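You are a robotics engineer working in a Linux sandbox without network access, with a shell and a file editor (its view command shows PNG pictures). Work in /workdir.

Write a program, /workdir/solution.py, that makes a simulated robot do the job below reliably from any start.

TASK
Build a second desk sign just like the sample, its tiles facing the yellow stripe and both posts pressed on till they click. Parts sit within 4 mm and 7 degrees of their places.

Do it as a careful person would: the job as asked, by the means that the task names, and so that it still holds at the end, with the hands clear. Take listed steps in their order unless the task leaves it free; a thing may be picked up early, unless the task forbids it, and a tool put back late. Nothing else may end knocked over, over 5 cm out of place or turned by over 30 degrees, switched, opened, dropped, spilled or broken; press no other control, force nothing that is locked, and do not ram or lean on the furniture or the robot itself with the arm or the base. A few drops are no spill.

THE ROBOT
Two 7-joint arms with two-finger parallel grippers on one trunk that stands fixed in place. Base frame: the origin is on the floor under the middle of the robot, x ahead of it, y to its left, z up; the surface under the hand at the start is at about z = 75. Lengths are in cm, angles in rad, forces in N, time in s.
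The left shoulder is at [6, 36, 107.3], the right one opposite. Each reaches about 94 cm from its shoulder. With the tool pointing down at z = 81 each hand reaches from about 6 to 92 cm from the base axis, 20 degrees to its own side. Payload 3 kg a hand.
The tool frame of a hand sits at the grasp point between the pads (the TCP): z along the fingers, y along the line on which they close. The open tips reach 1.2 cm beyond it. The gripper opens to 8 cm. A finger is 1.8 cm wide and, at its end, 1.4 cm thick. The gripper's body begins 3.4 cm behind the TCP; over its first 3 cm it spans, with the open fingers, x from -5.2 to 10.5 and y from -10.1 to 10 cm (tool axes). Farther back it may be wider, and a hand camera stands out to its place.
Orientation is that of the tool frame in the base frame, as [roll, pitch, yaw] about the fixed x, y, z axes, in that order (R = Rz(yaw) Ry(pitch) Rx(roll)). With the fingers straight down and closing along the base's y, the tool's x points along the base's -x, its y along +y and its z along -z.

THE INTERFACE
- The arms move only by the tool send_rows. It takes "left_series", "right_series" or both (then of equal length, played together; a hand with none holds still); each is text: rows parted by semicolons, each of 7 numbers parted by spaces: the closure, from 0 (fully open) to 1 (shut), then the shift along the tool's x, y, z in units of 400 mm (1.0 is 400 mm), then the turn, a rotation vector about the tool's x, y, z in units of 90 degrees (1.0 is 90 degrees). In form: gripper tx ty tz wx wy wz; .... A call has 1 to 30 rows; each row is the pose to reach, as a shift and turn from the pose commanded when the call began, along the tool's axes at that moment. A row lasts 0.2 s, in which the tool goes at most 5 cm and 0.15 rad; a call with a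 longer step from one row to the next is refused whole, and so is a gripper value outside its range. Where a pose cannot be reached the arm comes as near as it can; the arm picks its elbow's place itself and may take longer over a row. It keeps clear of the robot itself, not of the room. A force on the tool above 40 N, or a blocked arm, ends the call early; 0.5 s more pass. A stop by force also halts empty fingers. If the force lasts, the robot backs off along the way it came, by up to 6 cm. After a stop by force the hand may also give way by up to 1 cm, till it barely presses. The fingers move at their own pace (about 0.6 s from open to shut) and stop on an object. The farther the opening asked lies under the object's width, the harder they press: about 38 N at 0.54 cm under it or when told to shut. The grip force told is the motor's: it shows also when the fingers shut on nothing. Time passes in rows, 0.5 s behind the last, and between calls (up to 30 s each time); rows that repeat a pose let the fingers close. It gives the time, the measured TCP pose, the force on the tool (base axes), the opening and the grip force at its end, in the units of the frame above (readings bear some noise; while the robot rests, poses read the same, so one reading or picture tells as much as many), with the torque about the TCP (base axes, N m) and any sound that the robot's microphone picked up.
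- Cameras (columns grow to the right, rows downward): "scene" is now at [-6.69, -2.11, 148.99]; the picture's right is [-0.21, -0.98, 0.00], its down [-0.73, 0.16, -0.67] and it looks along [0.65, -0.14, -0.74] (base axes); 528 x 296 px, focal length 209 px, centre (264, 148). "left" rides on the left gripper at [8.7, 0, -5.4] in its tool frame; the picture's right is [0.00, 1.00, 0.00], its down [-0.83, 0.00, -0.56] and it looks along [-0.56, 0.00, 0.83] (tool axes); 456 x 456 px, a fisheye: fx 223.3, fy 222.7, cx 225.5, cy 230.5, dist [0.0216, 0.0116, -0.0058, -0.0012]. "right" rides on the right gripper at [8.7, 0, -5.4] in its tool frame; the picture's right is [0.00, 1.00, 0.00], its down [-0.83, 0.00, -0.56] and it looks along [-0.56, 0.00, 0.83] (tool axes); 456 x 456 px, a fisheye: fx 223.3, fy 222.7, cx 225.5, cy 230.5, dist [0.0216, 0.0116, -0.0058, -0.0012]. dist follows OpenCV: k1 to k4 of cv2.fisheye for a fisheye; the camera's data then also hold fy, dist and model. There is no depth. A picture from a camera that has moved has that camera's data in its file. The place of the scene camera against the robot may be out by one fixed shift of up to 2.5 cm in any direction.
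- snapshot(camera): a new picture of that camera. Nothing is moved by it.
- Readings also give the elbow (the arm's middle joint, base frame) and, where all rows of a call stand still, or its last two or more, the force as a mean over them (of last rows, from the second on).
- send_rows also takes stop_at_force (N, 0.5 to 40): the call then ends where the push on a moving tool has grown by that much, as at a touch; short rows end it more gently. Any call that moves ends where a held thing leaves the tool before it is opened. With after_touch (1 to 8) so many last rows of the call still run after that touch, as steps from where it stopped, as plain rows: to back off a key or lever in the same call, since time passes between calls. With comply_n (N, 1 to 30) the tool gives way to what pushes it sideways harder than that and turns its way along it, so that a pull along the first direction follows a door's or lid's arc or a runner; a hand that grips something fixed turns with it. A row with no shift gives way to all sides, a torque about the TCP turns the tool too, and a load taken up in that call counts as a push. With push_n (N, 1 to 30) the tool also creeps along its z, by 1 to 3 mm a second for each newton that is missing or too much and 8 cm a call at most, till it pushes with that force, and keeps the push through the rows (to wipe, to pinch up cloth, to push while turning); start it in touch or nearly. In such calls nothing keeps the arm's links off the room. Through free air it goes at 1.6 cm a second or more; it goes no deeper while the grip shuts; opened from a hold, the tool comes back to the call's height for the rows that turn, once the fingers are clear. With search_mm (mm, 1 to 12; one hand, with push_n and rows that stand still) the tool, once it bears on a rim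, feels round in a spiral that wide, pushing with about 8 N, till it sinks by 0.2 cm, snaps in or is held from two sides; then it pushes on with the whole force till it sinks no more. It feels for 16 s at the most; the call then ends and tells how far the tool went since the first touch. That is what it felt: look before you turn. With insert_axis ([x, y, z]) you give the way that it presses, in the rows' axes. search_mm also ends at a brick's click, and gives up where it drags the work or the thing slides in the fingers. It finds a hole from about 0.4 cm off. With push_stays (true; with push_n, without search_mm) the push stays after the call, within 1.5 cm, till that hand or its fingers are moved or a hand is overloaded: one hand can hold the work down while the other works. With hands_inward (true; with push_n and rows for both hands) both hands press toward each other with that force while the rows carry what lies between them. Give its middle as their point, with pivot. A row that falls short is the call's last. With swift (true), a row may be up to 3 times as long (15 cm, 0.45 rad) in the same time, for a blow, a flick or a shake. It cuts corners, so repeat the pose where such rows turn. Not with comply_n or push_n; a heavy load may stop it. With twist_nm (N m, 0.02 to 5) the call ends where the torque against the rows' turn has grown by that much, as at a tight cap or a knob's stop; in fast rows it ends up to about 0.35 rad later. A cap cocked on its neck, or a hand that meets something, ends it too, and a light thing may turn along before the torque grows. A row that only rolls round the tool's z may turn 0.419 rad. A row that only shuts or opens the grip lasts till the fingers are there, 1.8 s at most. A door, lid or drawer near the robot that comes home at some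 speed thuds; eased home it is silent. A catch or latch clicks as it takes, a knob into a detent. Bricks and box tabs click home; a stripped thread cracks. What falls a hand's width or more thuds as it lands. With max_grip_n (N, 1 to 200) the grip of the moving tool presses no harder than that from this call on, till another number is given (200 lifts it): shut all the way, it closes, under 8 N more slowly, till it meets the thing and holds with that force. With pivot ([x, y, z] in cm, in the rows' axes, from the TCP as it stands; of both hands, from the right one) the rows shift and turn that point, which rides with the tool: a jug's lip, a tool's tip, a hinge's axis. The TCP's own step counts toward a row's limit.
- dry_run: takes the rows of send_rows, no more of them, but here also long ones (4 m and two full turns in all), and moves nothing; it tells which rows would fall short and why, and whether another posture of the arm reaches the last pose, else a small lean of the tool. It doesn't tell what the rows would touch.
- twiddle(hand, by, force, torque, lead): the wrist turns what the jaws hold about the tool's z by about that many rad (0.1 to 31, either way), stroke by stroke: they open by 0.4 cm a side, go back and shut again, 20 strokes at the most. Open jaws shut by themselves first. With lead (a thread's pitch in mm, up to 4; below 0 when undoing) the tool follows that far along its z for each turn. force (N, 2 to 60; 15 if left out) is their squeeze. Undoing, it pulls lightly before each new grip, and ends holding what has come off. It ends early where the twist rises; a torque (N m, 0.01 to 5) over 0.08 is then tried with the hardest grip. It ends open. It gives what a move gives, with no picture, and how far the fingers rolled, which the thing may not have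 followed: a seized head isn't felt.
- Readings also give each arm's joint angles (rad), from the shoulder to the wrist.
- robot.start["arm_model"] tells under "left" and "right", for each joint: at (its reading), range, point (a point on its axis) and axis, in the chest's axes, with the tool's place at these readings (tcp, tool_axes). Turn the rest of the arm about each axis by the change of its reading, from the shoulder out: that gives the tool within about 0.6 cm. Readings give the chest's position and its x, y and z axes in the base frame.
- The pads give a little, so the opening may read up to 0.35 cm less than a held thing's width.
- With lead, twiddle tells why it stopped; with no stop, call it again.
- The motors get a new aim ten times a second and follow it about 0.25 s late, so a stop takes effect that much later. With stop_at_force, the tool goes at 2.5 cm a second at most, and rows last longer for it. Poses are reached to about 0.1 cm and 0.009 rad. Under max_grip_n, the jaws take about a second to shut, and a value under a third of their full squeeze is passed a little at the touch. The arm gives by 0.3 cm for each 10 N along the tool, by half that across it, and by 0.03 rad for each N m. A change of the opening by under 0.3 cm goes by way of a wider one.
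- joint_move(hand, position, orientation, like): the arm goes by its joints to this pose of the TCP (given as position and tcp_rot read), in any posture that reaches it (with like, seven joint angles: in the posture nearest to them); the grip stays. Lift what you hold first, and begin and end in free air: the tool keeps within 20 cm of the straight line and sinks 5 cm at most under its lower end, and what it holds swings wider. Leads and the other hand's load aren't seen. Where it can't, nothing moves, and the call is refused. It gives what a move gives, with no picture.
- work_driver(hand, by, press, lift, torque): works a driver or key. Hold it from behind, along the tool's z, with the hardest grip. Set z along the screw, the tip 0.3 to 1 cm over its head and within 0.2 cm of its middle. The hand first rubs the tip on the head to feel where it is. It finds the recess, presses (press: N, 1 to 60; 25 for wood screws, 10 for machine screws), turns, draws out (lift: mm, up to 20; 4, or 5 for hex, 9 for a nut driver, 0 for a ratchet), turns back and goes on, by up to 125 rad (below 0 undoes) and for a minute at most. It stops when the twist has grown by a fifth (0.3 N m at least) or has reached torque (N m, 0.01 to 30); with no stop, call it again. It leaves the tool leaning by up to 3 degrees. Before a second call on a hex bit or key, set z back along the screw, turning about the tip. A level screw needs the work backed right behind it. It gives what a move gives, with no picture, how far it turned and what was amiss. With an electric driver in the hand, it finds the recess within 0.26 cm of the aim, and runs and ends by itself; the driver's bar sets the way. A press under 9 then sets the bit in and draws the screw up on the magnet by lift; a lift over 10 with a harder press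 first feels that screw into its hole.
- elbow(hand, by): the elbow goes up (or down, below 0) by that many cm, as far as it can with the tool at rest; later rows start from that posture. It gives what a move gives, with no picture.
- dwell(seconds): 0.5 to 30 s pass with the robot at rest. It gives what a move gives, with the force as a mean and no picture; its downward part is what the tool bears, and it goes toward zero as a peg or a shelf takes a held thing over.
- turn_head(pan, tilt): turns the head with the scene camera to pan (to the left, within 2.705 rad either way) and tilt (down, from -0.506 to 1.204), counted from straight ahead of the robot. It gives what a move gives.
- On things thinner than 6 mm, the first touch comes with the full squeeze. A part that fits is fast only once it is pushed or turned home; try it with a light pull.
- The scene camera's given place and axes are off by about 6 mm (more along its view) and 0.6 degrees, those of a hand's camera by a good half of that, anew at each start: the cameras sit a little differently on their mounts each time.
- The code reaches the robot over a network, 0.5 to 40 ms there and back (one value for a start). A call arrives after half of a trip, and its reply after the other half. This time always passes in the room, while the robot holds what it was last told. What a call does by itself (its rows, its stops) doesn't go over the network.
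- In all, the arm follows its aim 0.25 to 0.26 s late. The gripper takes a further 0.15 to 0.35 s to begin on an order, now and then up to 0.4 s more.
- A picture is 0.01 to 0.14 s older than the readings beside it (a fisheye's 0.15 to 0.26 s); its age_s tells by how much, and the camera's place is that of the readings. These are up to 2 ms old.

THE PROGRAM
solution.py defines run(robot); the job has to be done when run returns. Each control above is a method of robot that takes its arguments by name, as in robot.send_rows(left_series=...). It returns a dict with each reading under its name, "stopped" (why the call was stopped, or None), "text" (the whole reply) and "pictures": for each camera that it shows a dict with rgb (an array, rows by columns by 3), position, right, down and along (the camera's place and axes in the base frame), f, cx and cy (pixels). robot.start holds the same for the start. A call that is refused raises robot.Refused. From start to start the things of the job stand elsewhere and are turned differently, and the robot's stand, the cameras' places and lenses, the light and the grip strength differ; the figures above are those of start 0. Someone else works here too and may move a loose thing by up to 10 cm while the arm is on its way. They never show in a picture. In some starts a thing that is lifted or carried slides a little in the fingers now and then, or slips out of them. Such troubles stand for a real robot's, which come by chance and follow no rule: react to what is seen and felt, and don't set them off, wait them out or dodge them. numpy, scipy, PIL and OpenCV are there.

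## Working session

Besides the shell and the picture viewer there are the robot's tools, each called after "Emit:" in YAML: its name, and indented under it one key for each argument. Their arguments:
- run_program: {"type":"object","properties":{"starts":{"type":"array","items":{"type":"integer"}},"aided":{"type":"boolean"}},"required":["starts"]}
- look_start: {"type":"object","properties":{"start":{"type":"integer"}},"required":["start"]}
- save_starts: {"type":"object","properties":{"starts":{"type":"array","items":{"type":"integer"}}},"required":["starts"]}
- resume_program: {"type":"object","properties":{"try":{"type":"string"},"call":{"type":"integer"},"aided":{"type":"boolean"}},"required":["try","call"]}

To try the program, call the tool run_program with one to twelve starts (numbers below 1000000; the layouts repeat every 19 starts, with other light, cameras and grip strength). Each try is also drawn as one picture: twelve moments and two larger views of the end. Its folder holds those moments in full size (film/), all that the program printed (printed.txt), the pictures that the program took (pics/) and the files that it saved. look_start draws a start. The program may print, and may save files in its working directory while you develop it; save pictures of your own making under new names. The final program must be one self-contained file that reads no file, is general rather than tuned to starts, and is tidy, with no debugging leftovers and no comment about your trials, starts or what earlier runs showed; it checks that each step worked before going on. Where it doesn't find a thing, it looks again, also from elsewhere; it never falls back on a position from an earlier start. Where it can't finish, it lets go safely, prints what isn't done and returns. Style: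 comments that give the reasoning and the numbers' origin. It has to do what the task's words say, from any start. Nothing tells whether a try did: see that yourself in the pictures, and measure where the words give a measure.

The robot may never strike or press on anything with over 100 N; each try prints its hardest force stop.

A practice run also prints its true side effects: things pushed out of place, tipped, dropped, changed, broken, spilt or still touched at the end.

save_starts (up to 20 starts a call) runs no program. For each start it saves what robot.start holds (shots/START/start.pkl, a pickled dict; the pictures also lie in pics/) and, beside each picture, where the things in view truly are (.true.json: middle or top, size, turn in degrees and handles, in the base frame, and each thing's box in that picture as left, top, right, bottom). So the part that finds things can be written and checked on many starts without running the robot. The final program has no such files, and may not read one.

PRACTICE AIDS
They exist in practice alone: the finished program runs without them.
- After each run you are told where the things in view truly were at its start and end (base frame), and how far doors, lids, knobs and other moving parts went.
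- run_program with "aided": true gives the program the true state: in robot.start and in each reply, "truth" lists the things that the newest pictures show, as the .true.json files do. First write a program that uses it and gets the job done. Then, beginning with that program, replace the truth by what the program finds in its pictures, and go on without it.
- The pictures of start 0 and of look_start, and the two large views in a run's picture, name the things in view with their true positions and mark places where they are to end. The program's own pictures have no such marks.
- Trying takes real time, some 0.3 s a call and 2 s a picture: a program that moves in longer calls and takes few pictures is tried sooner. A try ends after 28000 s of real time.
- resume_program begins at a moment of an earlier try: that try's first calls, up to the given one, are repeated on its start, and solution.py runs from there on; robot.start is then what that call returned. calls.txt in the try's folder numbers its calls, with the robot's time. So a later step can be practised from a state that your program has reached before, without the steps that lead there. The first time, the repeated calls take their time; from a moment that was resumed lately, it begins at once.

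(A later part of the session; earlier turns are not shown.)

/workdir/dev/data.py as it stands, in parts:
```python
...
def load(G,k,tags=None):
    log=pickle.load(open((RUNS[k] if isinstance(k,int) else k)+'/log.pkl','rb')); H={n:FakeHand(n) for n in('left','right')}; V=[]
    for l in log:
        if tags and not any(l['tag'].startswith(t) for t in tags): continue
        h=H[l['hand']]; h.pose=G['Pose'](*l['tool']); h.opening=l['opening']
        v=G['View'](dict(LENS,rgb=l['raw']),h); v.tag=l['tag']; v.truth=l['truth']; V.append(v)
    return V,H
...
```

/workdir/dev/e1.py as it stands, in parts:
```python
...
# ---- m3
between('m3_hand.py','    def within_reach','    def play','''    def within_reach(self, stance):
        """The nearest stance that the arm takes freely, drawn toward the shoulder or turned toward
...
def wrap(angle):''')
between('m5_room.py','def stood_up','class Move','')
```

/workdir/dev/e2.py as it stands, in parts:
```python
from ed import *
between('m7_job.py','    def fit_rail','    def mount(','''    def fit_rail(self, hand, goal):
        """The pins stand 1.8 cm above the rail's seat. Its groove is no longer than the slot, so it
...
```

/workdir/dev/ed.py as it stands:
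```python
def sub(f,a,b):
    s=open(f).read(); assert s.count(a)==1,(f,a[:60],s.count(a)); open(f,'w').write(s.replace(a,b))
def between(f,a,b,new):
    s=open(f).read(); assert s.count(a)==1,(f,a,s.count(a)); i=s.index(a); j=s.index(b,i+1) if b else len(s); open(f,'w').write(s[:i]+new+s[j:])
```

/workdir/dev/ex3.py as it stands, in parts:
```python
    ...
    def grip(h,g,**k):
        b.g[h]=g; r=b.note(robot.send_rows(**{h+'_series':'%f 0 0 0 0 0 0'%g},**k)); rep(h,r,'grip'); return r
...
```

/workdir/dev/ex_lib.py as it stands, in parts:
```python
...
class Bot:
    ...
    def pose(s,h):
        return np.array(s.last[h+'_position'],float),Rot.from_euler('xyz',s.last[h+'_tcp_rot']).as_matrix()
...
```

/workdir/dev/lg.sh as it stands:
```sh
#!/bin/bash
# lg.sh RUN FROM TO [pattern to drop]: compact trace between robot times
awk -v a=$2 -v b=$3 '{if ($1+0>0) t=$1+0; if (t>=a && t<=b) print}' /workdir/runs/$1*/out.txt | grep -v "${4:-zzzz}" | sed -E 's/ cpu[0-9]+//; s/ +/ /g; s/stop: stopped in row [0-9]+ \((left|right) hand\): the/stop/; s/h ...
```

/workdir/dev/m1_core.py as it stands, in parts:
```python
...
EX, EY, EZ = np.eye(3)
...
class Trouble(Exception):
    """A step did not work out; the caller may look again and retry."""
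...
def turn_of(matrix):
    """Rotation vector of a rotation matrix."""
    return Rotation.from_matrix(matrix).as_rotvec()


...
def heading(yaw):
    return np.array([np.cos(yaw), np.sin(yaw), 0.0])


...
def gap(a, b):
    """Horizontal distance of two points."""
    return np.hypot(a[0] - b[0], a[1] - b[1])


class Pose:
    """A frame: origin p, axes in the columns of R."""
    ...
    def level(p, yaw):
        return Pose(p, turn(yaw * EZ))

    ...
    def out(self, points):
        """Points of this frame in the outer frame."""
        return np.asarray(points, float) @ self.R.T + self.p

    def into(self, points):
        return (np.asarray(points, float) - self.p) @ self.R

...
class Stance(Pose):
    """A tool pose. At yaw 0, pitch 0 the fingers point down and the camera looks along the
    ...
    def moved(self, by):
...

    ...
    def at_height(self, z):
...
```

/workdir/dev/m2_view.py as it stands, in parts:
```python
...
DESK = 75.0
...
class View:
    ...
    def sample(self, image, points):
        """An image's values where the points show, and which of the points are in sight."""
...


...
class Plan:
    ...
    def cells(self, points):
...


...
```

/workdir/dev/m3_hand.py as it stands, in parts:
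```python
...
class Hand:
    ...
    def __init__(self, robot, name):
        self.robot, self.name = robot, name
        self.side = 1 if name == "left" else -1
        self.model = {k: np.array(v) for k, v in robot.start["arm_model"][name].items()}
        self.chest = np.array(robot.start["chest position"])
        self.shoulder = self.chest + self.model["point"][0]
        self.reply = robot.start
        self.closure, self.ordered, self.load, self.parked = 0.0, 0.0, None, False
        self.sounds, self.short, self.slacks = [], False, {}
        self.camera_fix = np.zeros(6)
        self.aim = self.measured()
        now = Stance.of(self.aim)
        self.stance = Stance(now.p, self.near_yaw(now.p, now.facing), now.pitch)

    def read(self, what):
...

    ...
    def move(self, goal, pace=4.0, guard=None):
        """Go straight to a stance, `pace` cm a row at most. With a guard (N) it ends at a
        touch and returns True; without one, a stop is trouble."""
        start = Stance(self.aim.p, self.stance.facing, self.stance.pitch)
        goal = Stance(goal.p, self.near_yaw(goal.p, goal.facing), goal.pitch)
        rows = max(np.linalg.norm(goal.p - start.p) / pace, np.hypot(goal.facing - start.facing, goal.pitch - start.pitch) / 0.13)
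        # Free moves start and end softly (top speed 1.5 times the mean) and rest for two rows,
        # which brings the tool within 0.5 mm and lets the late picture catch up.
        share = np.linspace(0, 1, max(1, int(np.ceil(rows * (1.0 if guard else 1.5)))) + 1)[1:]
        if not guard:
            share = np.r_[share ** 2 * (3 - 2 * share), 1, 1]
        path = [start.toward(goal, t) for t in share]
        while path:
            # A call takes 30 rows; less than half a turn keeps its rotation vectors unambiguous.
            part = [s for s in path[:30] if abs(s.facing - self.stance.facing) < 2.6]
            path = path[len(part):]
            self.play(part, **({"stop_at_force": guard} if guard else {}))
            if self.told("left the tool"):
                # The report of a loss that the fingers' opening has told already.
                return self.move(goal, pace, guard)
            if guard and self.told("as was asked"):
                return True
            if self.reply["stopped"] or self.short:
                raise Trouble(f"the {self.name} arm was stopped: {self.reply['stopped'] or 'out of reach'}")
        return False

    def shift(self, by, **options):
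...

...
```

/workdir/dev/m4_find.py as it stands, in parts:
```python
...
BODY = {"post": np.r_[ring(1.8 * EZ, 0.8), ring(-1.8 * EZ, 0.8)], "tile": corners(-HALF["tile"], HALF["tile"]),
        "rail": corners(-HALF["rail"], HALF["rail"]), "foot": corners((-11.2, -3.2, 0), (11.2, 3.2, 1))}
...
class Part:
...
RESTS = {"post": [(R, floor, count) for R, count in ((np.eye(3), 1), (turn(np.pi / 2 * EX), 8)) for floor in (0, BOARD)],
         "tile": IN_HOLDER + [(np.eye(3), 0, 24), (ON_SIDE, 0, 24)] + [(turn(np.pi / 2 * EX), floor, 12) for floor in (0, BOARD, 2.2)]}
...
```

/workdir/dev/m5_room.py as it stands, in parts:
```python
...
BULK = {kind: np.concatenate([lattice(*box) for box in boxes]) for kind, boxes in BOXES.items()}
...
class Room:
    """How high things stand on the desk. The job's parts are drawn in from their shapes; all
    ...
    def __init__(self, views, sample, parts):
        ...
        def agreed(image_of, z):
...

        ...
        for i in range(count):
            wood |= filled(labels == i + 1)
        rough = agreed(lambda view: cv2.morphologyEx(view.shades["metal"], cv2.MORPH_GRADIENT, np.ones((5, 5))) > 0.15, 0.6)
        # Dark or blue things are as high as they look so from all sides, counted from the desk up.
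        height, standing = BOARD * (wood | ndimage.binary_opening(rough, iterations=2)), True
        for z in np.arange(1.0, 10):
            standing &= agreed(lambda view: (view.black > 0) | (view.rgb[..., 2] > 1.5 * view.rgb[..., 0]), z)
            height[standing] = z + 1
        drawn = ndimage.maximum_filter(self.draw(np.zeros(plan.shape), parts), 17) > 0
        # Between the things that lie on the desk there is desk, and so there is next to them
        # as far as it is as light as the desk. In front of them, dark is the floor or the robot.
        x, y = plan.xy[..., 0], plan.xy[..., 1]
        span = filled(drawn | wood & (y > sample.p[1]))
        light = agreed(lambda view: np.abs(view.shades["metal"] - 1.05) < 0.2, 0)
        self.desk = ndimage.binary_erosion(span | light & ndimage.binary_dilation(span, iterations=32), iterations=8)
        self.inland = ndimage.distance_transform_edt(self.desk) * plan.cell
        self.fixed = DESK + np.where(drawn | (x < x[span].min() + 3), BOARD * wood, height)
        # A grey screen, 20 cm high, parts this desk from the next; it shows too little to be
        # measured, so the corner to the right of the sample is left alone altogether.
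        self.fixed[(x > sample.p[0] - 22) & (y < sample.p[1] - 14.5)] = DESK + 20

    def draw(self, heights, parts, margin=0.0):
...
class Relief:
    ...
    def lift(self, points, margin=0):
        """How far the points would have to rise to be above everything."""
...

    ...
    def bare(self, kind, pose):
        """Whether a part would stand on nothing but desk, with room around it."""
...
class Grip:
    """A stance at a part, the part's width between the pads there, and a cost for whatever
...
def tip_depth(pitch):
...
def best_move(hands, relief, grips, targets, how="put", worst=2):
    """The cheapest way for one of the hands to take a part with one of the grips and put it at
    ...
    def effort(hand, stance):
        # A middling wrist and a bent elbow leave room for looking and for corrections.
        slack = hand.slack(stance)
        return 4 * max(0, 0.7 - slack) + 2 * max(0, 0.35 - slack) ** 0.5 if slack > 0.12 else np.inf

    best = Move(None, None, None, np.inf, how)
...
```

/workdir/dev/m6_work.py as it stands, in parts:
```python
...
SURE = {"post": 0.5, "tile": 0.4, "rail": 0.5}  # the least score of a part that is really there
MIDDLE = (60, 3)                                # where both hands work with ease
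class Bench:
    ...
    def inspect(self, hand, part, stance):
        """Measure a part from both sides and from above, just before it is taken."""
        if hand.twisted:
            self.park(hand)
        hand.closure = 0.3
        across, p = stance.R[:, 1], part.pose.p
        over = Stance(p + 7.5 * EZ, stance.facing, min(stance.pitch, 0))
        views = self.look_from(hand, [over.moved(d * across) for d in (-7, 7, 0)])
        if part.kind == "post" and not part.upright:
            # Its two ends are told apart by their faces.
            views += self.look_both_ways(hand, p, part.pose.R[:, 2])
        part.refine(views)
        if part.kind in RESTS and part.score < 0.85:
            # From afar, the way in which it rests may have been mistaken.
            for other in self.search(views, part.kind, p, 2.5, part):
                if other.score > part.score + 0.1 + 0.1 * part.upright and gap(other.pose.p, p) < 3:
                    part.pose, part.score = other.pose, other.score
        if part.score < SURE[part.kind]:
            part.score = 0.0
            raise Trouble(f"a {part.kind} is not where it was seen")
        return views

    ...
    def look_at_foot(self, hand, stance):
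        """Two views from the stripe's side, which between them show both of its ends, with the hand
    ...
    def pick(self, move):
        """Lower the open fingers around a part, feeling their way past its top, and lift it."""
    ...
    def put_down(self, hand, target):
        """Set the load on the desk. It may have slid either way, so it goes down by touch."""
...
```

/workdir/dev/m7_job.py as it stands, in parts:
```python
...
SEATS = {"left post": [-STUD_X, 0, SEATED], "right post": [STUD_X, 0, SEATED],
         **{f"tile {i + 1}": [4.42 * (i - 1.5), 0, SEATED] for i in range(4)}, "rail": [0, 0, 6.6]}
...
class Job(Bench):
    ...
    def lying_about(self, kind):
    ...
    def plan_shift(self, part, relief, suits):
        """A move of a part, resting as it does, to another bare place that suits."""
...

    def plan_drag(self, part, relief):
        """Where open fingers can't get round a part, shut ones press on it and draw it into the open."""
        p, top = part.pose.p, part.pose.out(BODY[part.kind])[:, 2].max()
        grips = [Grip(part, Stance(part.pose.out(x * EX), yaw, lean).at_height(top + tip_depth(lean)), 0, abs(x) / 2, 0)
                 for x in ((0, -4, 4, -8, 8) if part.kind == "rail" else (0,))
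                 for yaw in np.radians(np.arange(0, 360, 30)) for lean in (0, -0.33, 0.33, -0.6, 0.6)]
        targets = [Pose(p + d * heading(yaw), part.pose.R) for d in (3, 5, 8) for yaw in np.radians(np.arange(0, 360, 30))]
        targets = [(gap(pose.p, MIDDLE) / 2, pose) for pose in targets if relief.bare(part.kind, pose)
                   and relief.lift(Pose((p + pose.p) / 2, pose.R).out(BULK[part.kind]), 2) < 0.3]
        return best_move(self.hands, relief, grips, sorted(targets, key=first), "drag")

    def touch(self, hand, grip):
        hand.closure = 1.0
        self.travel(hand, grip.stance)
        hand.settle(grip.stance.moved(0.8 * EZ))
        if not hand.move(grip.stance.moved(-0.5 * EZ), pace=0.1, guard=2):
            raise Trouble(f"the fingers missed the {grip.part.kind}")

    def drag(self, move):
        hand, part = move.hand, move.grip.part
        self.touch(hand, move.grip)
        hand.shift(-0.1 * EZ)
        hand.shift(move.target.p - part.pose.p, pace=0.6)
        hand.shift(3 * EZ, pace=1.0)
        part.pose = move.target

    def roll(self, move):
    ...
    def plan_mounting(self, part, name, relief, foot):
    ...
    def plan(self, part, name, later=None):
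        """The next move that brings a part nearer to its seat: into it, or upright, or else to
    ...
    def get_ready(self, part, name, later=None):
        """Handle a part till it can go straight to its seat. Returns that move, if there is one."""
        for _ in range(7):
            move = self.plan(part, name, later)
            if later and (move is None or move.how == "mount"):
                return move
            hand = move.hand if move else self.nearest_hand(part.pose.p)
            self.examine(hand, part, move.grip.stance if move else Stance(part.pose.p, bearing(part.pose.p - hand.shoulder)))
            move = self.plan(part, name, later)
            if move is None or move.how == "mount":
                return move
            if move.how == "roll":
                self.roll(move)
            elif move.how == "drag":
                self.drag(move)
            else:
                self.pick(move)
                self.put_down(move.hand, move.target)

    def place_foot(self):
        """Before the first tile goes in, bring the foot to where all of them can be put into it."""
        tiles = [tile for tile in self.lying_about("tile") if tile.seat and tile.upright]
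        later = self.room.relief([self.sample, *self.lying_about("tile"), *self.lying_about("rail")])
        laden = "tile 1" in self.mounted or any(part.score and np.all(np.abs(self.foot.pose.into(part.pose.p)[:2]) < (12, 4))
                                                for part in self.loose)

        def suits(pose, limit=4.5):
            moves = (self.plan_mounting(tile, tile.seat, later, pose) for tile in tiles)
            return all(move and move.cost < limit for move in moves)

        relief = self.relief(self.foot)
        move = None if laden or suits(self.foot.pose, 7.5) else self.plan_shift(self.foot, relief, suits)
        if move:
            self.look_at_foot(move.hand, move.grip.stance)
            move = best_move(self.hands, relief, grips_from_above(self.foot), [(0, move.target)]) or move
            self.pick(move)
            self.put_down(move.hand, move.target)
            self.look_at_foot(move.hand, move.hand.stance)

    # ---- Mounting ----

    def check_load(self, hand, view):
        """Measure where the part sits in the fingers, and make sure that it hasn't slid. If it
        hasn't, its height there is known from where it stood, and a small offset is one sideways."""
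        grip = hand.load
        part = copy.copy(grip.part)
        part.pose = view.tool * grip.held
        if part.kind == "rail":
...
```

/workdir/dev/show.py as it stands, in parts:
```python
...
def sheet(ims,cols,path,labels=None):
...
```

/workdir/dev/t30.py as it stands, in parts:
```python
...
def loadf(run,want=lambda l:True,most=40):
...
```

View /tmp/a.png

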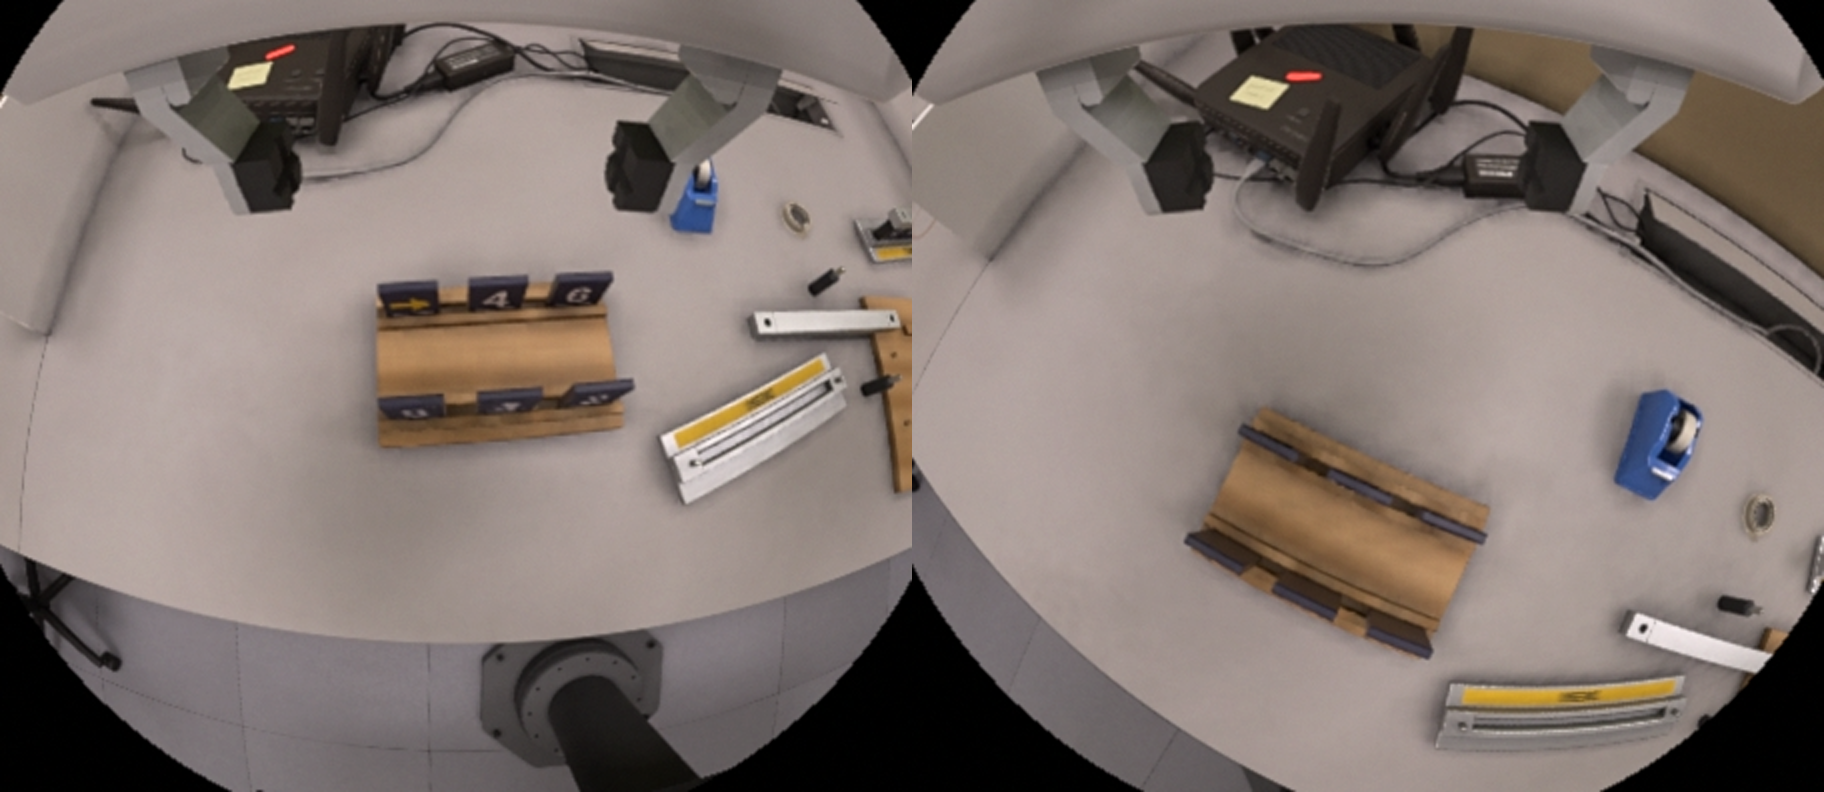

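```bash
cd /workdir/dev; cat > e3.py <<'EOF'
from ed import *
sub('m5_room.py','''        drawn = ndimage.maximum_filter(''','''        # A big black thing, the router, has aerials too thin to show here: 14 cm high, 5 cm beyond it.
        big = ndimage.binary_opening(agreed(lambda view: view.black, 3) & (height > 2), iterations=8)
        big &= plan.xy[..., 1] > sample.p[1] + 50
        height[ndimage.distance_transform_edt(~big) * plan.cell < 6 * big.any()] = 15
        drawn = ndimage.maximum_filter(''')
EOF
python e3.py; cat > t43.py <<'EOF'
exec(open('t30.py').read())
from show import *
ims=[]
for s in (113,114,115,116,117,120,121,122,125,127,128,131):
    run='020_start%d'%s
    V=loadf(run,lambda l:'overview' in l['tag'] or 'calib' in l['tag'],16)
    log=pickle.load(open(glob.glob('/workdir/runs/'+run)[0]+'/log.pkl','rb')); T=log[16]['truth']; 
    def part(k,n,dz): t=T[n][0]; return Part(k,Pose.level([*t['centre'][:2],75+dz],np.radians(t['yaw'])))
    parts=[part('sample','sample sign',0),part('foot','sign foot',0)]+[part('tile',n,4) for n in T if n.endswith('tile')]
    R=Room(V,parts[0].pose,parts); im=cv2.applyColorMap(np.clip((R.fixed-75)*12,0,255).astype(np.uint8),cv2.COLORMAP_TURBO)[...,::-1].copy()
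    T=log[-1]['truth']
    for n in T:
        if 'aerial' in n or n.endswith('tile'): c=R.plan.cells(np.array(log[16]['truth'].get(n,T[n])[0]['centre'])); cv2.circle(im,(int(c[1]),int(c[0])),3,(255,255,255),-1)
    ims.append(im[::-1,::-1])
sheet(ims,4,'/tmp/a.png')
EOF
python t43.py
```

```text
(no output)
```

View /tmp/a.png

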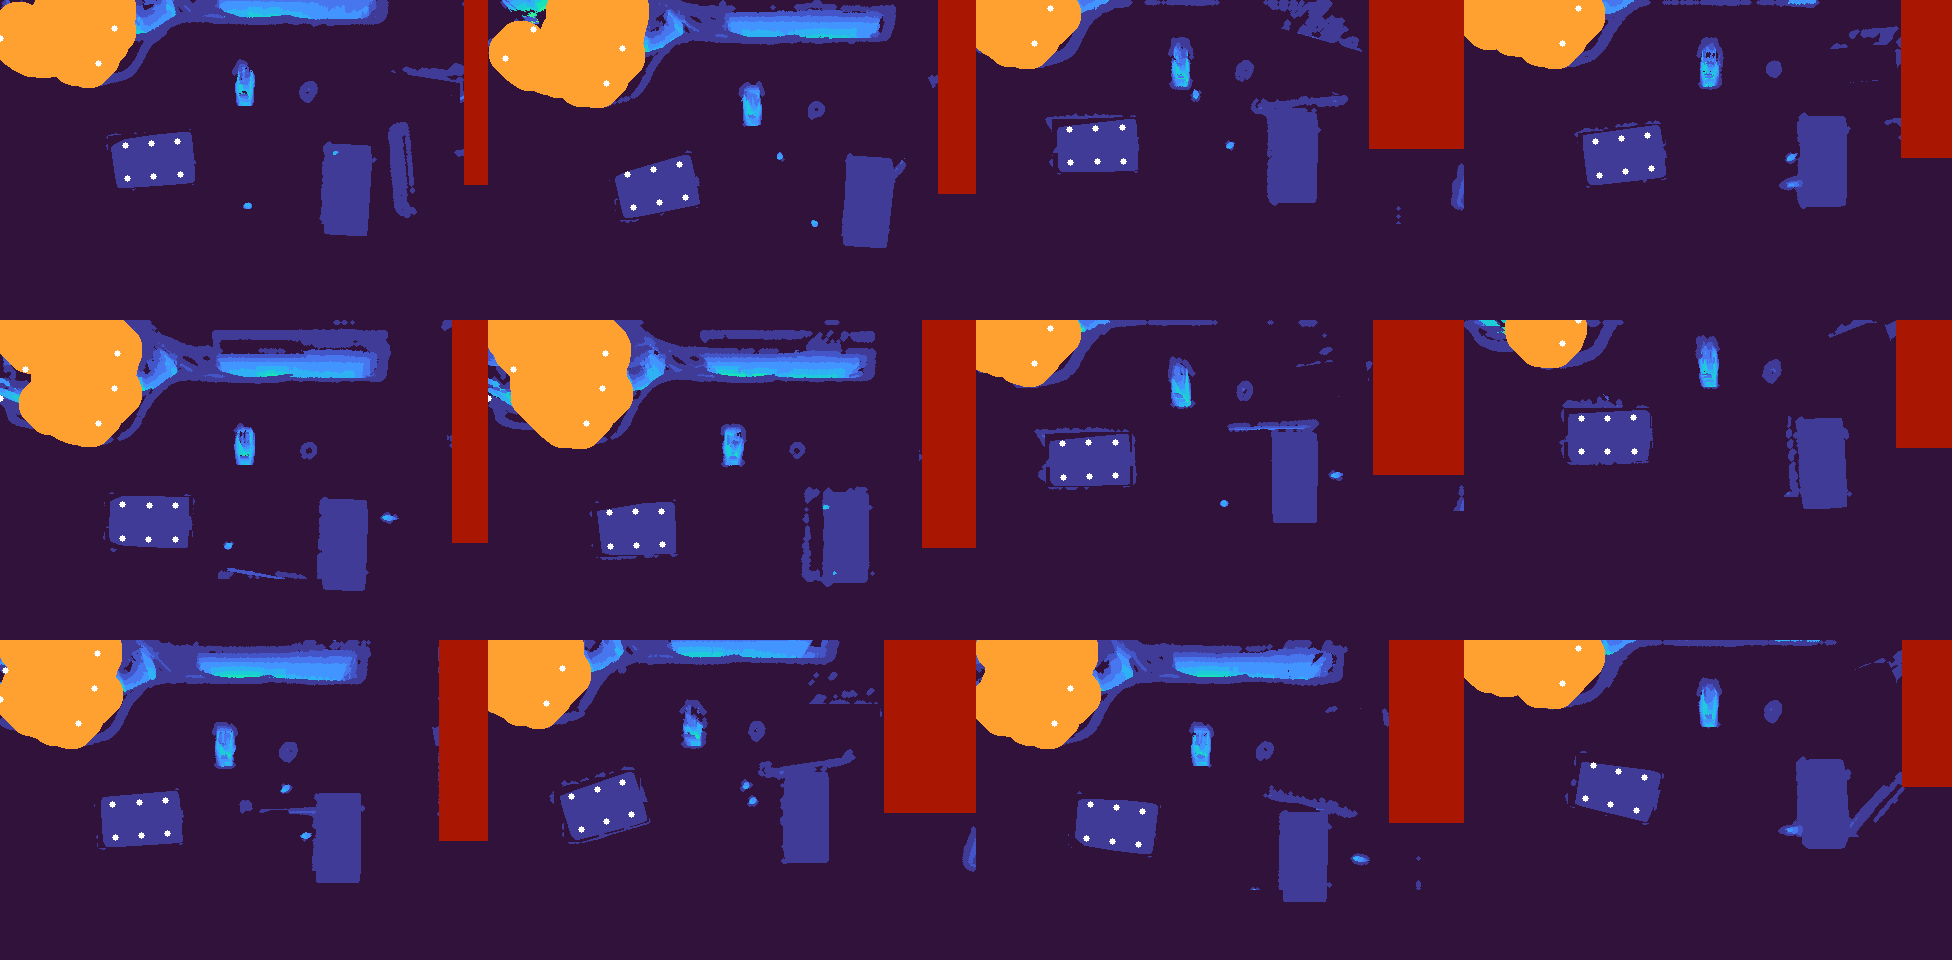

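```bash
cd /workdir/dev; cat > e4.py <<'EOF'
from ed import *
between('m5_room.py','        # A big black thing','        # Between the things','''        drawn = ndimage.maximum_filter(self.draw(np.zeros(plan.shape), parts), 17) > 0
        x, y = plan.xy[..., 0], plan.xy[..., 1]
        # The big black router, far to the sample's left, has aerials too thin to show here. They
        # are 14 cm high and lean out by up to 5 cm.
        router = agreed(lambda view: view.black, 3) & (height > 2) & ~drawn & (y > sample.p[1] + 50)
        router = ndimage.binary_opening(router, iterations=8)
        height[ndimage.distance_transform_edt(~router) * plan.cell < 6 * router.any()] = 15
''')
sub('m5_room.py','''        x, y = plan.xy[..., 0], plan.xy[..., 1]
        span =''','''        span =''')
sub('m5_room.py','''        slack = hand.slack(stance)
        return 4 * max(0, 0.7 - slack) + 2 * max(0, 0.35 - slack) ** 0.5 if slack > 0.12 else np.inf
''','''        # Where the arm has once run into something, it had better come another way.
        slack = hand.slack(stance)
        knocks = sum(gap(stance.p, other.p) < 4 and np.linalg.norm(turn_of(stance.R.T @ other.R)) < 0.5 for other in hand.knocks)
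        return 4 * max(0, 0.7 - slack) + 2 * max(0, 0.35 - slack) ** 0.5 + 8 * knocks if slack > 0.12 else np.inf
''')
sub('m3_hand.py','self.sounds, self.short, self.slacks = [], False, {}','self.sounds, self.knocks, self.short, self.slacks = [], [], False, {}')
sub('m3_hand.py','''            if self.reply["stopped"] or self.short:
                raise''','''            if self.reply["stopped"] or self.short:
                self.knocks += [self.stance] * (not self.short)
                raise''')
sub('m6_work.py','''        if part.score < SURE[part.kind]:
            part.score = 0.0
            raise Trouble(f"a {part''','''        # Next to other dark things little of its outline shows; less will do if it hasn't moved.
        if part.score < SURE[part.kind] * (0.7 if gap(part.pose.p, p) < 0.5 else 1):
            part.score = 0.0
            raise Trouble(f"a {part''')
between('m7_job.py','    def plan_drag','    def touch','''    def plan_drag(self, part, relief):
        """Where open fingers can't get round a part, shut ones press on it and draw it into the open.
        The foot is pressed on its ridge, and takes along what is mounted on it."""
        p, top, ground = part.pose.p, part.pose.out(BODY[part.kind])[:, 2].max(), relief
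        if part is self.foot:
            top, ground = DESK + 2, self.room.relief([self.sample, *[other for other in self.loose if other.score]])
        grips = [Grip(part, Stance(part.pose.out(x * EX), yaw, lean).at_height(top + tip_depth(lean)), 0, abs(x) / 2, 0)
                 for x in ((0,) if part.kind in RESTS else (0, -4, 4, -7.5, 7.5))
                 for yaw in np.radians(np.arange(0, 360, 30)) for lean in (0, -0.33, 0.33, -0.6, 0.6)]
        targets = [Pose(p + d * heading(yaw), part.pose.R) for d in (3, 5, 8) for yaw in np.radians(np.arange(0, 360, 30))]
        targets = [(gap(pose.p, MIDDLE) / 2, pose) for pose in targets if ground.bare(part.kind, pose)
                   and ground.lift(Pose((p + pose.p) / 2, pose.R).out(BULK[part.kind]), 2) < 0.3]
        return best_move(self.hands, relief, grips, sorted(targets, key=first), "drag")

''')
sub('m7_job.py','''        hand.shift(-0.1 * EZ)
        hand.shift(move.target.p''','''        # The arm's give makes 3 N of each millimetre, and the foot takes more than its weight.
        hand.shift(-(0.4 if part is self.foot else 0.1) * EZ)
        hand.shift(move.target.p''')
between('m7_job.py','    def place_foot','    # ---- Mounting','''    def place_foot(self):
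        """Before the first tile goes in, bring the foot to where all parts can be put on it."""
        tiles = [tile for tile in self.lying_about("tile") if tile.seat and tile.upright]
        later = self.room.relief([self.sample, *self.lying_about("tile"), *self.lying_about("rail")])

        def suits(pose, limit=4.5):
            moves = (self.plan_mounting(tile, tile.seat, later, pose) for tile in tiles)
            return all(move and move.cost < limit for move in moves) and all(
                self.plan_mounting(Part("post", pose * Pose(SEATS[name])), name, later, pose) for name in SEATS if "post" in name)

        for _ in range(3):
            laden = any(part.score and np.all(np.abs(self.foot.pose.into(part.pose.p)[:2]) < (12, 4)) for part in self.loose)
            if laden or "tile 1" in self.mounted or suits(self.foot.pose, 7.5):
                return
            relief = self.relief(self.foot)
            move = self.plan_shift(self.foot, relief, suits)
            if not move and not suits(self.foot.pose, np.inf):
                move = self.plan_drag(self.foot, relief)
            if not move:
                return
            self.look_at_foot(move.hand, move.grip.stance)
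            if gap(self.foot.pose.p, move.grip.origin.p) < 0.5:
                self.carry_out(move)
                self.look_at_foot(move.hand, move.hand.stance)

''')
sub('m7_job.py','''            if move.how == "roll":
                self.roll(move)
            elif move.how == "drag":
                self.drag(move)
            else:
                self.pick(move)
                self.put_down(move.hand, move.target)
''','''            self.carry_out(move)

    def carry_out(self, move):
        if move.how == "roll":
            self.roll(move)
        elif move.how == "drag":
            self.drag(move)
        else:
            self.pick(move)
            self.put_down(move.hand, move.target)
''')
EOF
python e4.py; ./build.sh dbg.py; W=200 ./lg.sh 020_start122 85 330 '^ *post\|^ *sample\|^ *tile\|^ *rail\|search\|free_h' | head -30; awk '$2>140 && $2<165' ../runs/020_start122/calls.txt | head -3; head -3 ../runs/020_start122/calls.txt | cut -c1-100
```

```text
 127.3 = match_tiles 0.97/0.78 0.98/0.79 0.98/0.91 0.99/0.65
 127.3 = survey 
 foot@[78.98 -8.32 75.] y-50 up[0. 0. 1.] s1.00
 127.3 place_foot
 138.5 = locate_foot P[78.93 -8.35 75.] y-50.5
 138.5 pick Move(put right S[78.93 -8.35 77.35] y130 p0.00 w2.4 o4.2 -> S[72.5 -2.5 77.35] y70 p0.00 c1.2)
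 151.0 !! TROUBLE the fingers did not close on the foot as they should
 161.3 survey 1
 203.0 = locate_foot P[85.47 -3.06 75.] y-50.7
 203.0 = survey 
 foot@[85.47 -3.06 75.] y-51 up[0. 0. 1.] s1.00
 203.0 place_foot
 217.2 = examine rail@[74.41 -21.26 76.1] y5 up[-0. -1. 0.] s0.77
 217.2 pick Move(put right S[74.41 -21.26 77.6] y5 p0.00 w1.6 o3.4 -> S[77.5 -10. 77.6] y-55 p-0.00 c3.0)
 228.0 = pick opening 1.58
 228.0 put_down right P[77.5 -10. 76.1] y-55.3
 252.5 = examine rail@[77.38 -9.77 76.1] y-55 up[0. -1. -0.] s0.71
 252.5 roll Move(roll right S[76.03 -10.71 78.4] y-235 p0.00 w0.0 o0.0 -> S[74.39 -11.86 78.4] y-235 p-0.00 c1.0)
 265.4 mount post@[61.75 -0.55 76.8] y1 up[0. 0. 1.] s0.93 left post
 284.7 = examine post@[61.72 -0.48 76.8] y5 up[0. 0. 1.] s0.85
 284.7 pick Move(mount left S[61.72 -0.48 77.8] y330 p-0.17 w1.6 o3.4 -> S[79.19 4.6 79.8] y-25 p-0.17 c0.7)
 299.3 = pick opening 1.52
 304.3 = locate_foot P[85.51 -3.03 75.] y-50.7
 304.3 = end_offset 0.00
 304.3 = check_load P[0.2 0. 1.02] y144.8
 306.1 enter left S[79.26 4.63 79.84] y-26 p-0.17 1.00
 312.7 = enter miss [0. -0.03 0.67]
 319.3 * call 163 stop: None heard: snap [79.27 4.57 79.82] F [-0.8 0.2 2.7]
 327.0 = work_in True miss [0.05 -0.03 -0.02] 0.67(1 -1 2) 0.56(-0 1 -0) 0.33(0 -0 -0) 0.22(0 -0 -1) 0.13(-1 1 1) -0.02(-1 -0 3) -0.02(-2 0 7) -0.02(-2 -1 7) -0.02(0 1 8) -0.02(-2 -1 11) -0.02(-2 -2 1
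58 141.4 s send_rows
59 142.7 s send_rows
60 144.8 s send_rows
1 2.5 s send_rows
2 5.6 s send_rows
3 8.3 s send_rows
```

```bash
cd /workdir/dev; awk '$2>150 && $2<165' ../runs/020_start122/calls.txt
```

```text
65 151.0 s send_rows
66 153.5 s send_rows
67 155.0 s send_rows
68 161.3 s send_rows
69 163.7 s send_rows
70 163.7 s snapshot
```

Emit:
resume_program:
  try: "020_start122"
  call: 68
  aided: true

```text
start 122: the program ran to its end; ended at 3501 s after 1064 calls; force stops 0; side effects: none; picture: runs/021_start122/film.png
truly, at the start (base frame, cm): sign foot middle [78.9, -8.3, 76.5], turned -50.0 degrees; number eight tile middle [74.9, 30.5, 79.0], turned -89.0 degrees; number two tile middle [75.0, 17.3, 79.0], turned -89.0 degrees; arrow tile middle [83.3, 30.6, 79.0], turned -89.0 degrees; number four tile middle [83.3, 24.0, 79.0], turned -89.0 degrees; top rail middle [74.3, -21.3, 76.1], turned 5.0 degrees; sign post middle [59.6, -14.2, 77.7], turned -60.0 degrees; sign post middle [61.7, -0.5, 77.7], turned -91.0 degrees; number three tile middle [74.9, 23.9, 79.0], turned -89.0 degrees; post holder middle [72.0, -30.2, 76.0], turned -87.0 degrees; tile holder middle [79.1, 23.9, 76.1], turned -89.0 degrees; number six tile middle [83.4, 17.4, 79.0], turned -89.0 degrees
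truly, at the end (base frame, cm): sign foot middle [83.0, -3.6, 76.5], turned -47.0 degrees; number eight tile middle [74.9, 30.5, 79.0], turned -89.0 degrees; number two tile middle [75.0, 17.3, 79.0], turned -89.0 degrees; arrow tile middle [83.3, 30.6, 79.0], turned -89.0 degrees; number four tile middle [83.3, 24.0, 79.0], turned -89.0 degrees; top rail middle [76.7, -10.4, 75.8], turned -55.0 degrees; sign post middle [77.4, -20.0, 77.7], turned 150.0 degrees; sign post middle [76.3, 3.6, 79.8], turned -82.0 degrees; post holder middle [72.0, -30.2, 76.0], turned -87.0 degrees; clear tape roll middle [95.1, -17.2, 75.6], turned -90.0 degrees; sample sign middle [97.9, -33.7, 80.2], turned -69.0 degrees; tape dispenser middle [96.2, -1.3, 77.6], turned -90.0 degrees; empty tape core middle [97.2, -1.7, 78.7], turned 100.0 degrees; number three tile middle [74.9, 23.9, 79.0], turned -89.0 degrees; number six tile middle [83.4, 17.4, 79.0], turned -89.0 degrees; tile holder middle [79.1, 23.9, 76.1], turned -89.0 degrees
truly, parts that move: front right aerial turns from 0 (shut) to -75 (open) degrees: -16.2 at the start, -16.2 to -16.2 on the way, -16.2 at the end; stapler arm turns from 0 (shut) to 9 (open) degrees: -0 at the start, -0 to -0 on the way, -0 at the end; right aerial turns from 0 (shut) to -75 (open) degrees: -5.1 at the start, -5.1 to -5.1 on the way, -5.1 at the end; cable flap turns from 0 (shut) to 100 (open) degrees: 27 at the start, 27 to 27 on the way, 27 at the end; tape end slides from 0 (shut) to 90 (open) mm: 0 at the start, 0 to 0 on the way, 0 at the end
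EXCEPTION EXCEPTION
EXCEPTION ^^^^^^^^^^^^^^^^^
RuntimeError: repeats: Looking again: there is no way to bring the part for 'right post' to its seat.
```

```bash
cd /workdir/dev; W=200 ./lg.sh 021_start122 0 420 '^ *post\|^ *sample\|^ *tile\|^ *rail\|search\|free_h' | head -30; python - <<'EOF'
import pickle,numpy as np
T=pickle.load(open('/workdir/runs/021_start122/track.pkl','rb'))
for k,st,r in T:
    if st=='drag': print(round(r['time_s']),[(np.round(r[h+'_position'],2),np.round(r[h+'_contact_force'],1)) for h in('left','right') if r[h+'_position'][2]<95])
EOF
```

```text
 163.6 survey 0
 211.5 = calibrate [-0.21 -0.2 0.05 -0.04 0.12 -0.19] P[85.5 -3.01 75.] y-50.5 [1. 1. 1. 1.]
 241.8 = calibrate [-0.2 -0.15 0.01 -0.06 0.05 -0.58] P[85.54 -3.02 75.] y-50.3 [0.96 1. 1. 0.97]
 282.0 = match_tiles 0.97/0.78 0.99/0.79 0.98/0.92 0.98/0.65
 282.0 = survey 
 foot@[85.54 -3.02 75.] y-50 up[0. 0. 1.] s1.00
 282.0 place_foot
 302.4 = locate_foot P[85.47 -3.04 75.] y-50.5
 302.4 drag Move(drag right S[85.54 -3.02 78.5] y180 p0.60 w0.0 o0.0 -> S[77.54 -3.02 78.5] y-180 p0.60 c13.1)
 325.5 = locate_foot P[85.37 -2.99 75.] y-50.5
 331.4 = locate_foot P[85.37 -3.03 75.] y-50.5
 331.4 drag Move(drag right S[85.37 -2.99 78.5] y180 p0.60 w0.0 o0.0 -> S[77.37 -2.99 78.5] y-180 p0.60 c13.0)
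 353.6 = locate_foot P[85.27 -2.95 75.] y-50.0
 360.2 = locate_foot P[85.28 -3.02 75.] y-50.5
 360.2 drag Move(drag right S[85.27 -2.95 78.5] y180 p0.60 w0.0 o0.0 -> S[77.27 -2.95 78.5] y-180 p0.60 c12.9)
 382.0 = locate_foot P[85.2 -3.02 75.] y-50.5
 396.0 = examine rail@[74.42 -21.28 76.1] y5 up[-0. -1. 0.] s0.76
 396.0 pick Move(put right S[74.42 -21.28 77.6] y5 p0.00 w1.6 o3.4 -> S[77.5 -10. 77.6] y-55 p-0.00 c3.0)
 406.7 = pick opening 1.54
 406.7 put_down right P[77.5 -10. 76.1] y-55.1
304 [(array([77.29, -4.72, 86.96]), array([ 0.5,  0.1, -0.4]))]
306 [(array([85.7 , -3.02, 84.44]), array([ 0.4, -0.2,  0.3]))]
308 [(array([85.66, -3.14, 79.33]), array([0.6, 0.1, 0.4]))]
309 [(array([85.59, -3.04, 79.26]), array([ 0.1,  0.1, -0.4]))]
310 [(array([85.59, -3.04, 79.26]), array([ 0. ,  0. , -0.1]))]
312 [(array([85.55, -2.93, 78.52]), array([-0.4, -0.1, -0.2]))]
313 [(array([85.55, -2.92, 78.52]), array([-1.5, -3.2,  7. ]))]
318 [(array([77.55, -2.92, 78.2 ]), array([-0.3, -0.2,  0.5]))]
320 [(array([77.55, -2.86, 81.1 ]), array([ 0.1,  0.5, -0.1]))]
334 [(array([85.37, -3.01, 84.59]), array([ 0.3,  1.2, -0.6]))]
335 [(array([85.37, -3.11, 79.47]), array([-0.5,  0. , -0.4]))]
336 [(array([85.39, -2.99, 79.18]), array([-0.9, -0.4, -0.6]))]
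337 [(array([85.39, -2.96, 79.31]), array([-0.2,  0. , -0.8]))]
340 [(array([85.4 , -2.97, 78.49]), array([-0.2,  0.8,  0.8]))]
341 [(array([85.4 , -2.96, 78.49]), array([-4.1, -1.7,  6.1]))]
346 [(array([77.36, -2.81, 78.1 ]), array([ 0.4,  0.5, -0.8]))]
348 [(array([77.39, -2.86, 81.06]), array([-0.1, -0.2, -1.1]))]
362 [(array([85.19, -2.9 , 84.52]), array([ 0.7, -0.5,  0.6]))]
364 [(array([85.32, -3.03, 79.29]), array([-0.7, -0.5, -0.5]))]
365 [(array([85.3 , -2.89, 79.4 ]), array([-0.1,  0. ,  0.7]))]
366 [(array([85.3 , -2.89, 79.29]), array([-0.2,  0.4, -0.4]))]
369 [(array([85.26, -2.84, 78.52]), array([-0.3,  0.9, -0.7]))]
370 [(array([85.27, -2.83, 78.51]), array([-2. ,  0.7,  5.7]))]
375 [(array([77.26, -2.81, 78.14]), array([-0.6,  0.2,  0. ]))]
377 [(array([77.21, -2.76, 81.19]), array([-0.3,  0.2,  0.5]))]
1248 [(array([ 82.11, -10.9 ,  87.08]), array([-0.5, -0.6, -1. ]))]
1250 [(array([85.35, -3.03, 84.62]), array([0.4, 0.3, 0.2]))]
1251 [(array([85.29, -3.02, 79.29]), array([ 0.2, -0.7, -0.7]))]
1252 [(array([85.39, -3.03, 79.29]), array([-0.7, -0.4,  0.5]))]
1254 [(array([85.36, -3.11, 79.31]), array([ 0.6, -0.5,  0.5]))]
1257 [(array([85.32, -3.13, 78.37]), array([ 0.5, -0.6,  0.2]))]
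1258 [(array([85.33, -3.12, 78.36]), array([-3.5, -0.8,  6.5]))]
1260 [(array([82.76, -4.7 , 78.01]), array([-0.1, -0.6,  1.5]))]
1262 [(array([82.71, -4.64, 80.94]), array([-0.7,  0.4, -0.9]))]
1272 [(array([84.75, -3.48, 84.44]), array([0.3, 0.7, 0.4]))]
1273 [(array([84.9 , -3.45, 79.28]), array([ 0.8,  1. , -0.2]))]
1274 [(array([84.67, -3.44, 79.33]), array([ 0.6,  0.6, -0.1]))]
1278 [(array([84.7 , -3.45, 78.37]), array([-0.3,  0. , -0.4]))]
1279 [(array([84.73, -3.43, 78.37]), array([-2.2, -1.3,  6.2]))]
1281 [(array([82.1 , -5.09, 78.02]), array([-0.6,  0.6,  2.9]))]
1283 [(array([82.11, -5.01, 81.01]), array([ 0.7,  0.9, -0.3]))]
1298 [(array([84.12, -3.78, 84.49]), array([ 1.1,  0.2, -0.4]))]
1299 [(array([83.99, -3.79, 79.29]), array([-0.1, -0.4,  0.1]))]
1300 [(array([84.09, -3.8 , 79.31]), array([ 0.2,  0.3, -0.2]))]
1302 [(array([84.07, -3.79, 79.19]), array([-0.8,  0.4,  0.7]))]
1304 [(array([84.14, -3.76, 78.44]), array([-0.2, -1. , -0.1]))]
1305 [(array([84.15, -3.75, 78.43]), array([-4.3, -2. ,  7.1]))]
1308 [(array([82.82, -1.14, 78.45]), array([ 0.8, -1.5,  5.1]))]
1310 [(array([82.73, -1.15, 81.02]), array([-0.4,  0.5,  1.1]))]
2034 [(array([75.83, -5.82, 87.01]), array([-0.2,  0.7, -0.5]))]
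2036 [(array([83.95, -3.72, 84.41]), array([ 0.8,  0.2, -0.2]))]
2037 [(array([84.15, -3.67, 79.21]), array([0.7, 0.2, 0.1]))]
2038 [(array([84.03, -3.85, 79.32]), array([ 0.1, -0.5,  0. ]))]
2042 [(array([83.98, -3.86, 78.36]), array([ 0.7,  0.9, -0.7]))]
2043 [(array([83.99, -3.86, 78.34]), array([1.1, 0.2, 5.8]))]
2048 [(array([76.91,  0.13, 77.97]), array([-0.9,  0. , -0.9]))]
2050 [(array([76.99,  0.16, 80.89]), array([-0.3, -0.2, -0.2]))]
2060 [(array([83.63, -3.53, 84.51]), array([ 0.5, -0.1, -0.2]))]
2061 [(array([83.56, -3.56, 79.39]), array([-0.2,  0.1, -0.3]))]
2062 [(array([83.64, -3.62, 79.28]), array([-0.5,  0.2, -0.5]))]
2065 [(array([83.67, -3.65, 78.4 ]), array([ 0. , -0.8,  0.8]))]
2066 [(array([83.67, -3.64, 78.38]), array([-3. , -0.9,  7. ]))]
2069 [(array([79.44, -1.19, 78.52]), array([ 2.2, -2.2,  7.2]))]
2071 [(array([79.31, -0.98, 80.96]), array([-0.2,  0.3,  0.2]))]
2081 [(array([83.35, -3.51, 84.54]), array([-0.7,  0.9,  0.1]))]
2082 [(array([83.41, -3.55, 79.35]), array([-0.4,  1.7,  0. ]))]
2084 [(array([83.46, -3.6 , 79.23]), array([ 0.1,  0.1, -0.2]))]
2085 [(array([83.48, -3.7 , 79.35]), array([-0.5, -0.3, -0.2]))]
2088 [(array([83.41, -3.71, 78.36]), array([-0.2, -1.1,  0.7]))]
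2089 [(array([83.42, -3.7 , 78.35]), array([-4.3, -0.4,  6.4]))]
2092 [(array([79.18, -1.16, 78.52]), array([ 1.5, -2. ,  5.2]))]
2094 [(array([79.02, -1.03, 81.06]), array([-0.7,  0.3, -1.2]))]
2802 [(array([ 80.39, -11.7 ,  87.  ]), array([0.7, 0.1, 0.4]))]
2804 [(array([83.27, -3.77, 84.41]), array([-0.3, -0.6, -0.2]))]
2805 [(array([83.23, -3.74, 79.14]), array([ 0.4, -0.2,  0.3]))]
2806 [(array([83.17, -3.62, 79.28]), array([-0.7,  0.1,  0.3]))]
2808 [(array([83.12, -3.72, 79.24]), array([ 0.6, -0.4,  0.6]))]
2810 [(array([83.08, -3.68, 78.45]), array([ 0.5,  0.1, -0.2]))]
2811 [(array([83.1 , -3.67, 78.44]), array([-3. , -1.9,  6.9]))]
2814 [(array([80.73, -2.32, 78.45]), array([ 1., -2.,  7.]))]
2816 [(array([80.61, -2.24, 80.99]), array([0. , 0.3, 0. ]))]
2826 [(array([83.16, -3.64, 84.39]), array([-0.2,  0.2,  0.7]))]
2827 [(array([83.04, -3.66, 79.09]), array([0.7, 0.4, 0.1]))]
2828 [(array([83.04, -3.54, 79.38]), array([ 0.7, -0.3, -0.2]))]
2829 [(array([83.01, -3.68, 79.2 ]), array([ 0.8, -0.7,  0.6]))]
2832 [(array([82.93, -3.62, 78.44]), array([-0.1,  0. , -0.4]))]
2833 [(array([82.93, -3.61, 78.43]), array([-4. , -0.3,  5.8]))]
2835 [(array([81.74, -1.31, 78.45]), array([ 3. , -5.3,  5.5]))]
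2837 [(array([81.46, -1.05, 81.03]), array([ 0.8, -0.2,  1.6]))]
2847 [(array([83.02, -3.72, 84.3 ]), array([0.4, 0. , 0.1]))]
2848 [(array([83.02, -3.8 , 79.23]), array([ 0.9,  0.7, -0.2]))]
2850 [(array([83.03, -3.66, 79.2 ]), array([-0.9,  0.6,  0.7]))]
2852 [(array([83.02, -3.6 , 78.44]), array([0.2, 0. , 0.8]))]
2853 [(array([83.02, -3.6 , 78.43]), array([-2.6, -1.3,  6. ]))]
2856 [(array([81.69, -1.33, 78.46]), array([ 2.6, -3. ,  4.7]))]
2858 [(array([81.5 , -1.13, 81.05]), array([0.1, 0.1, 0.5]))]
```

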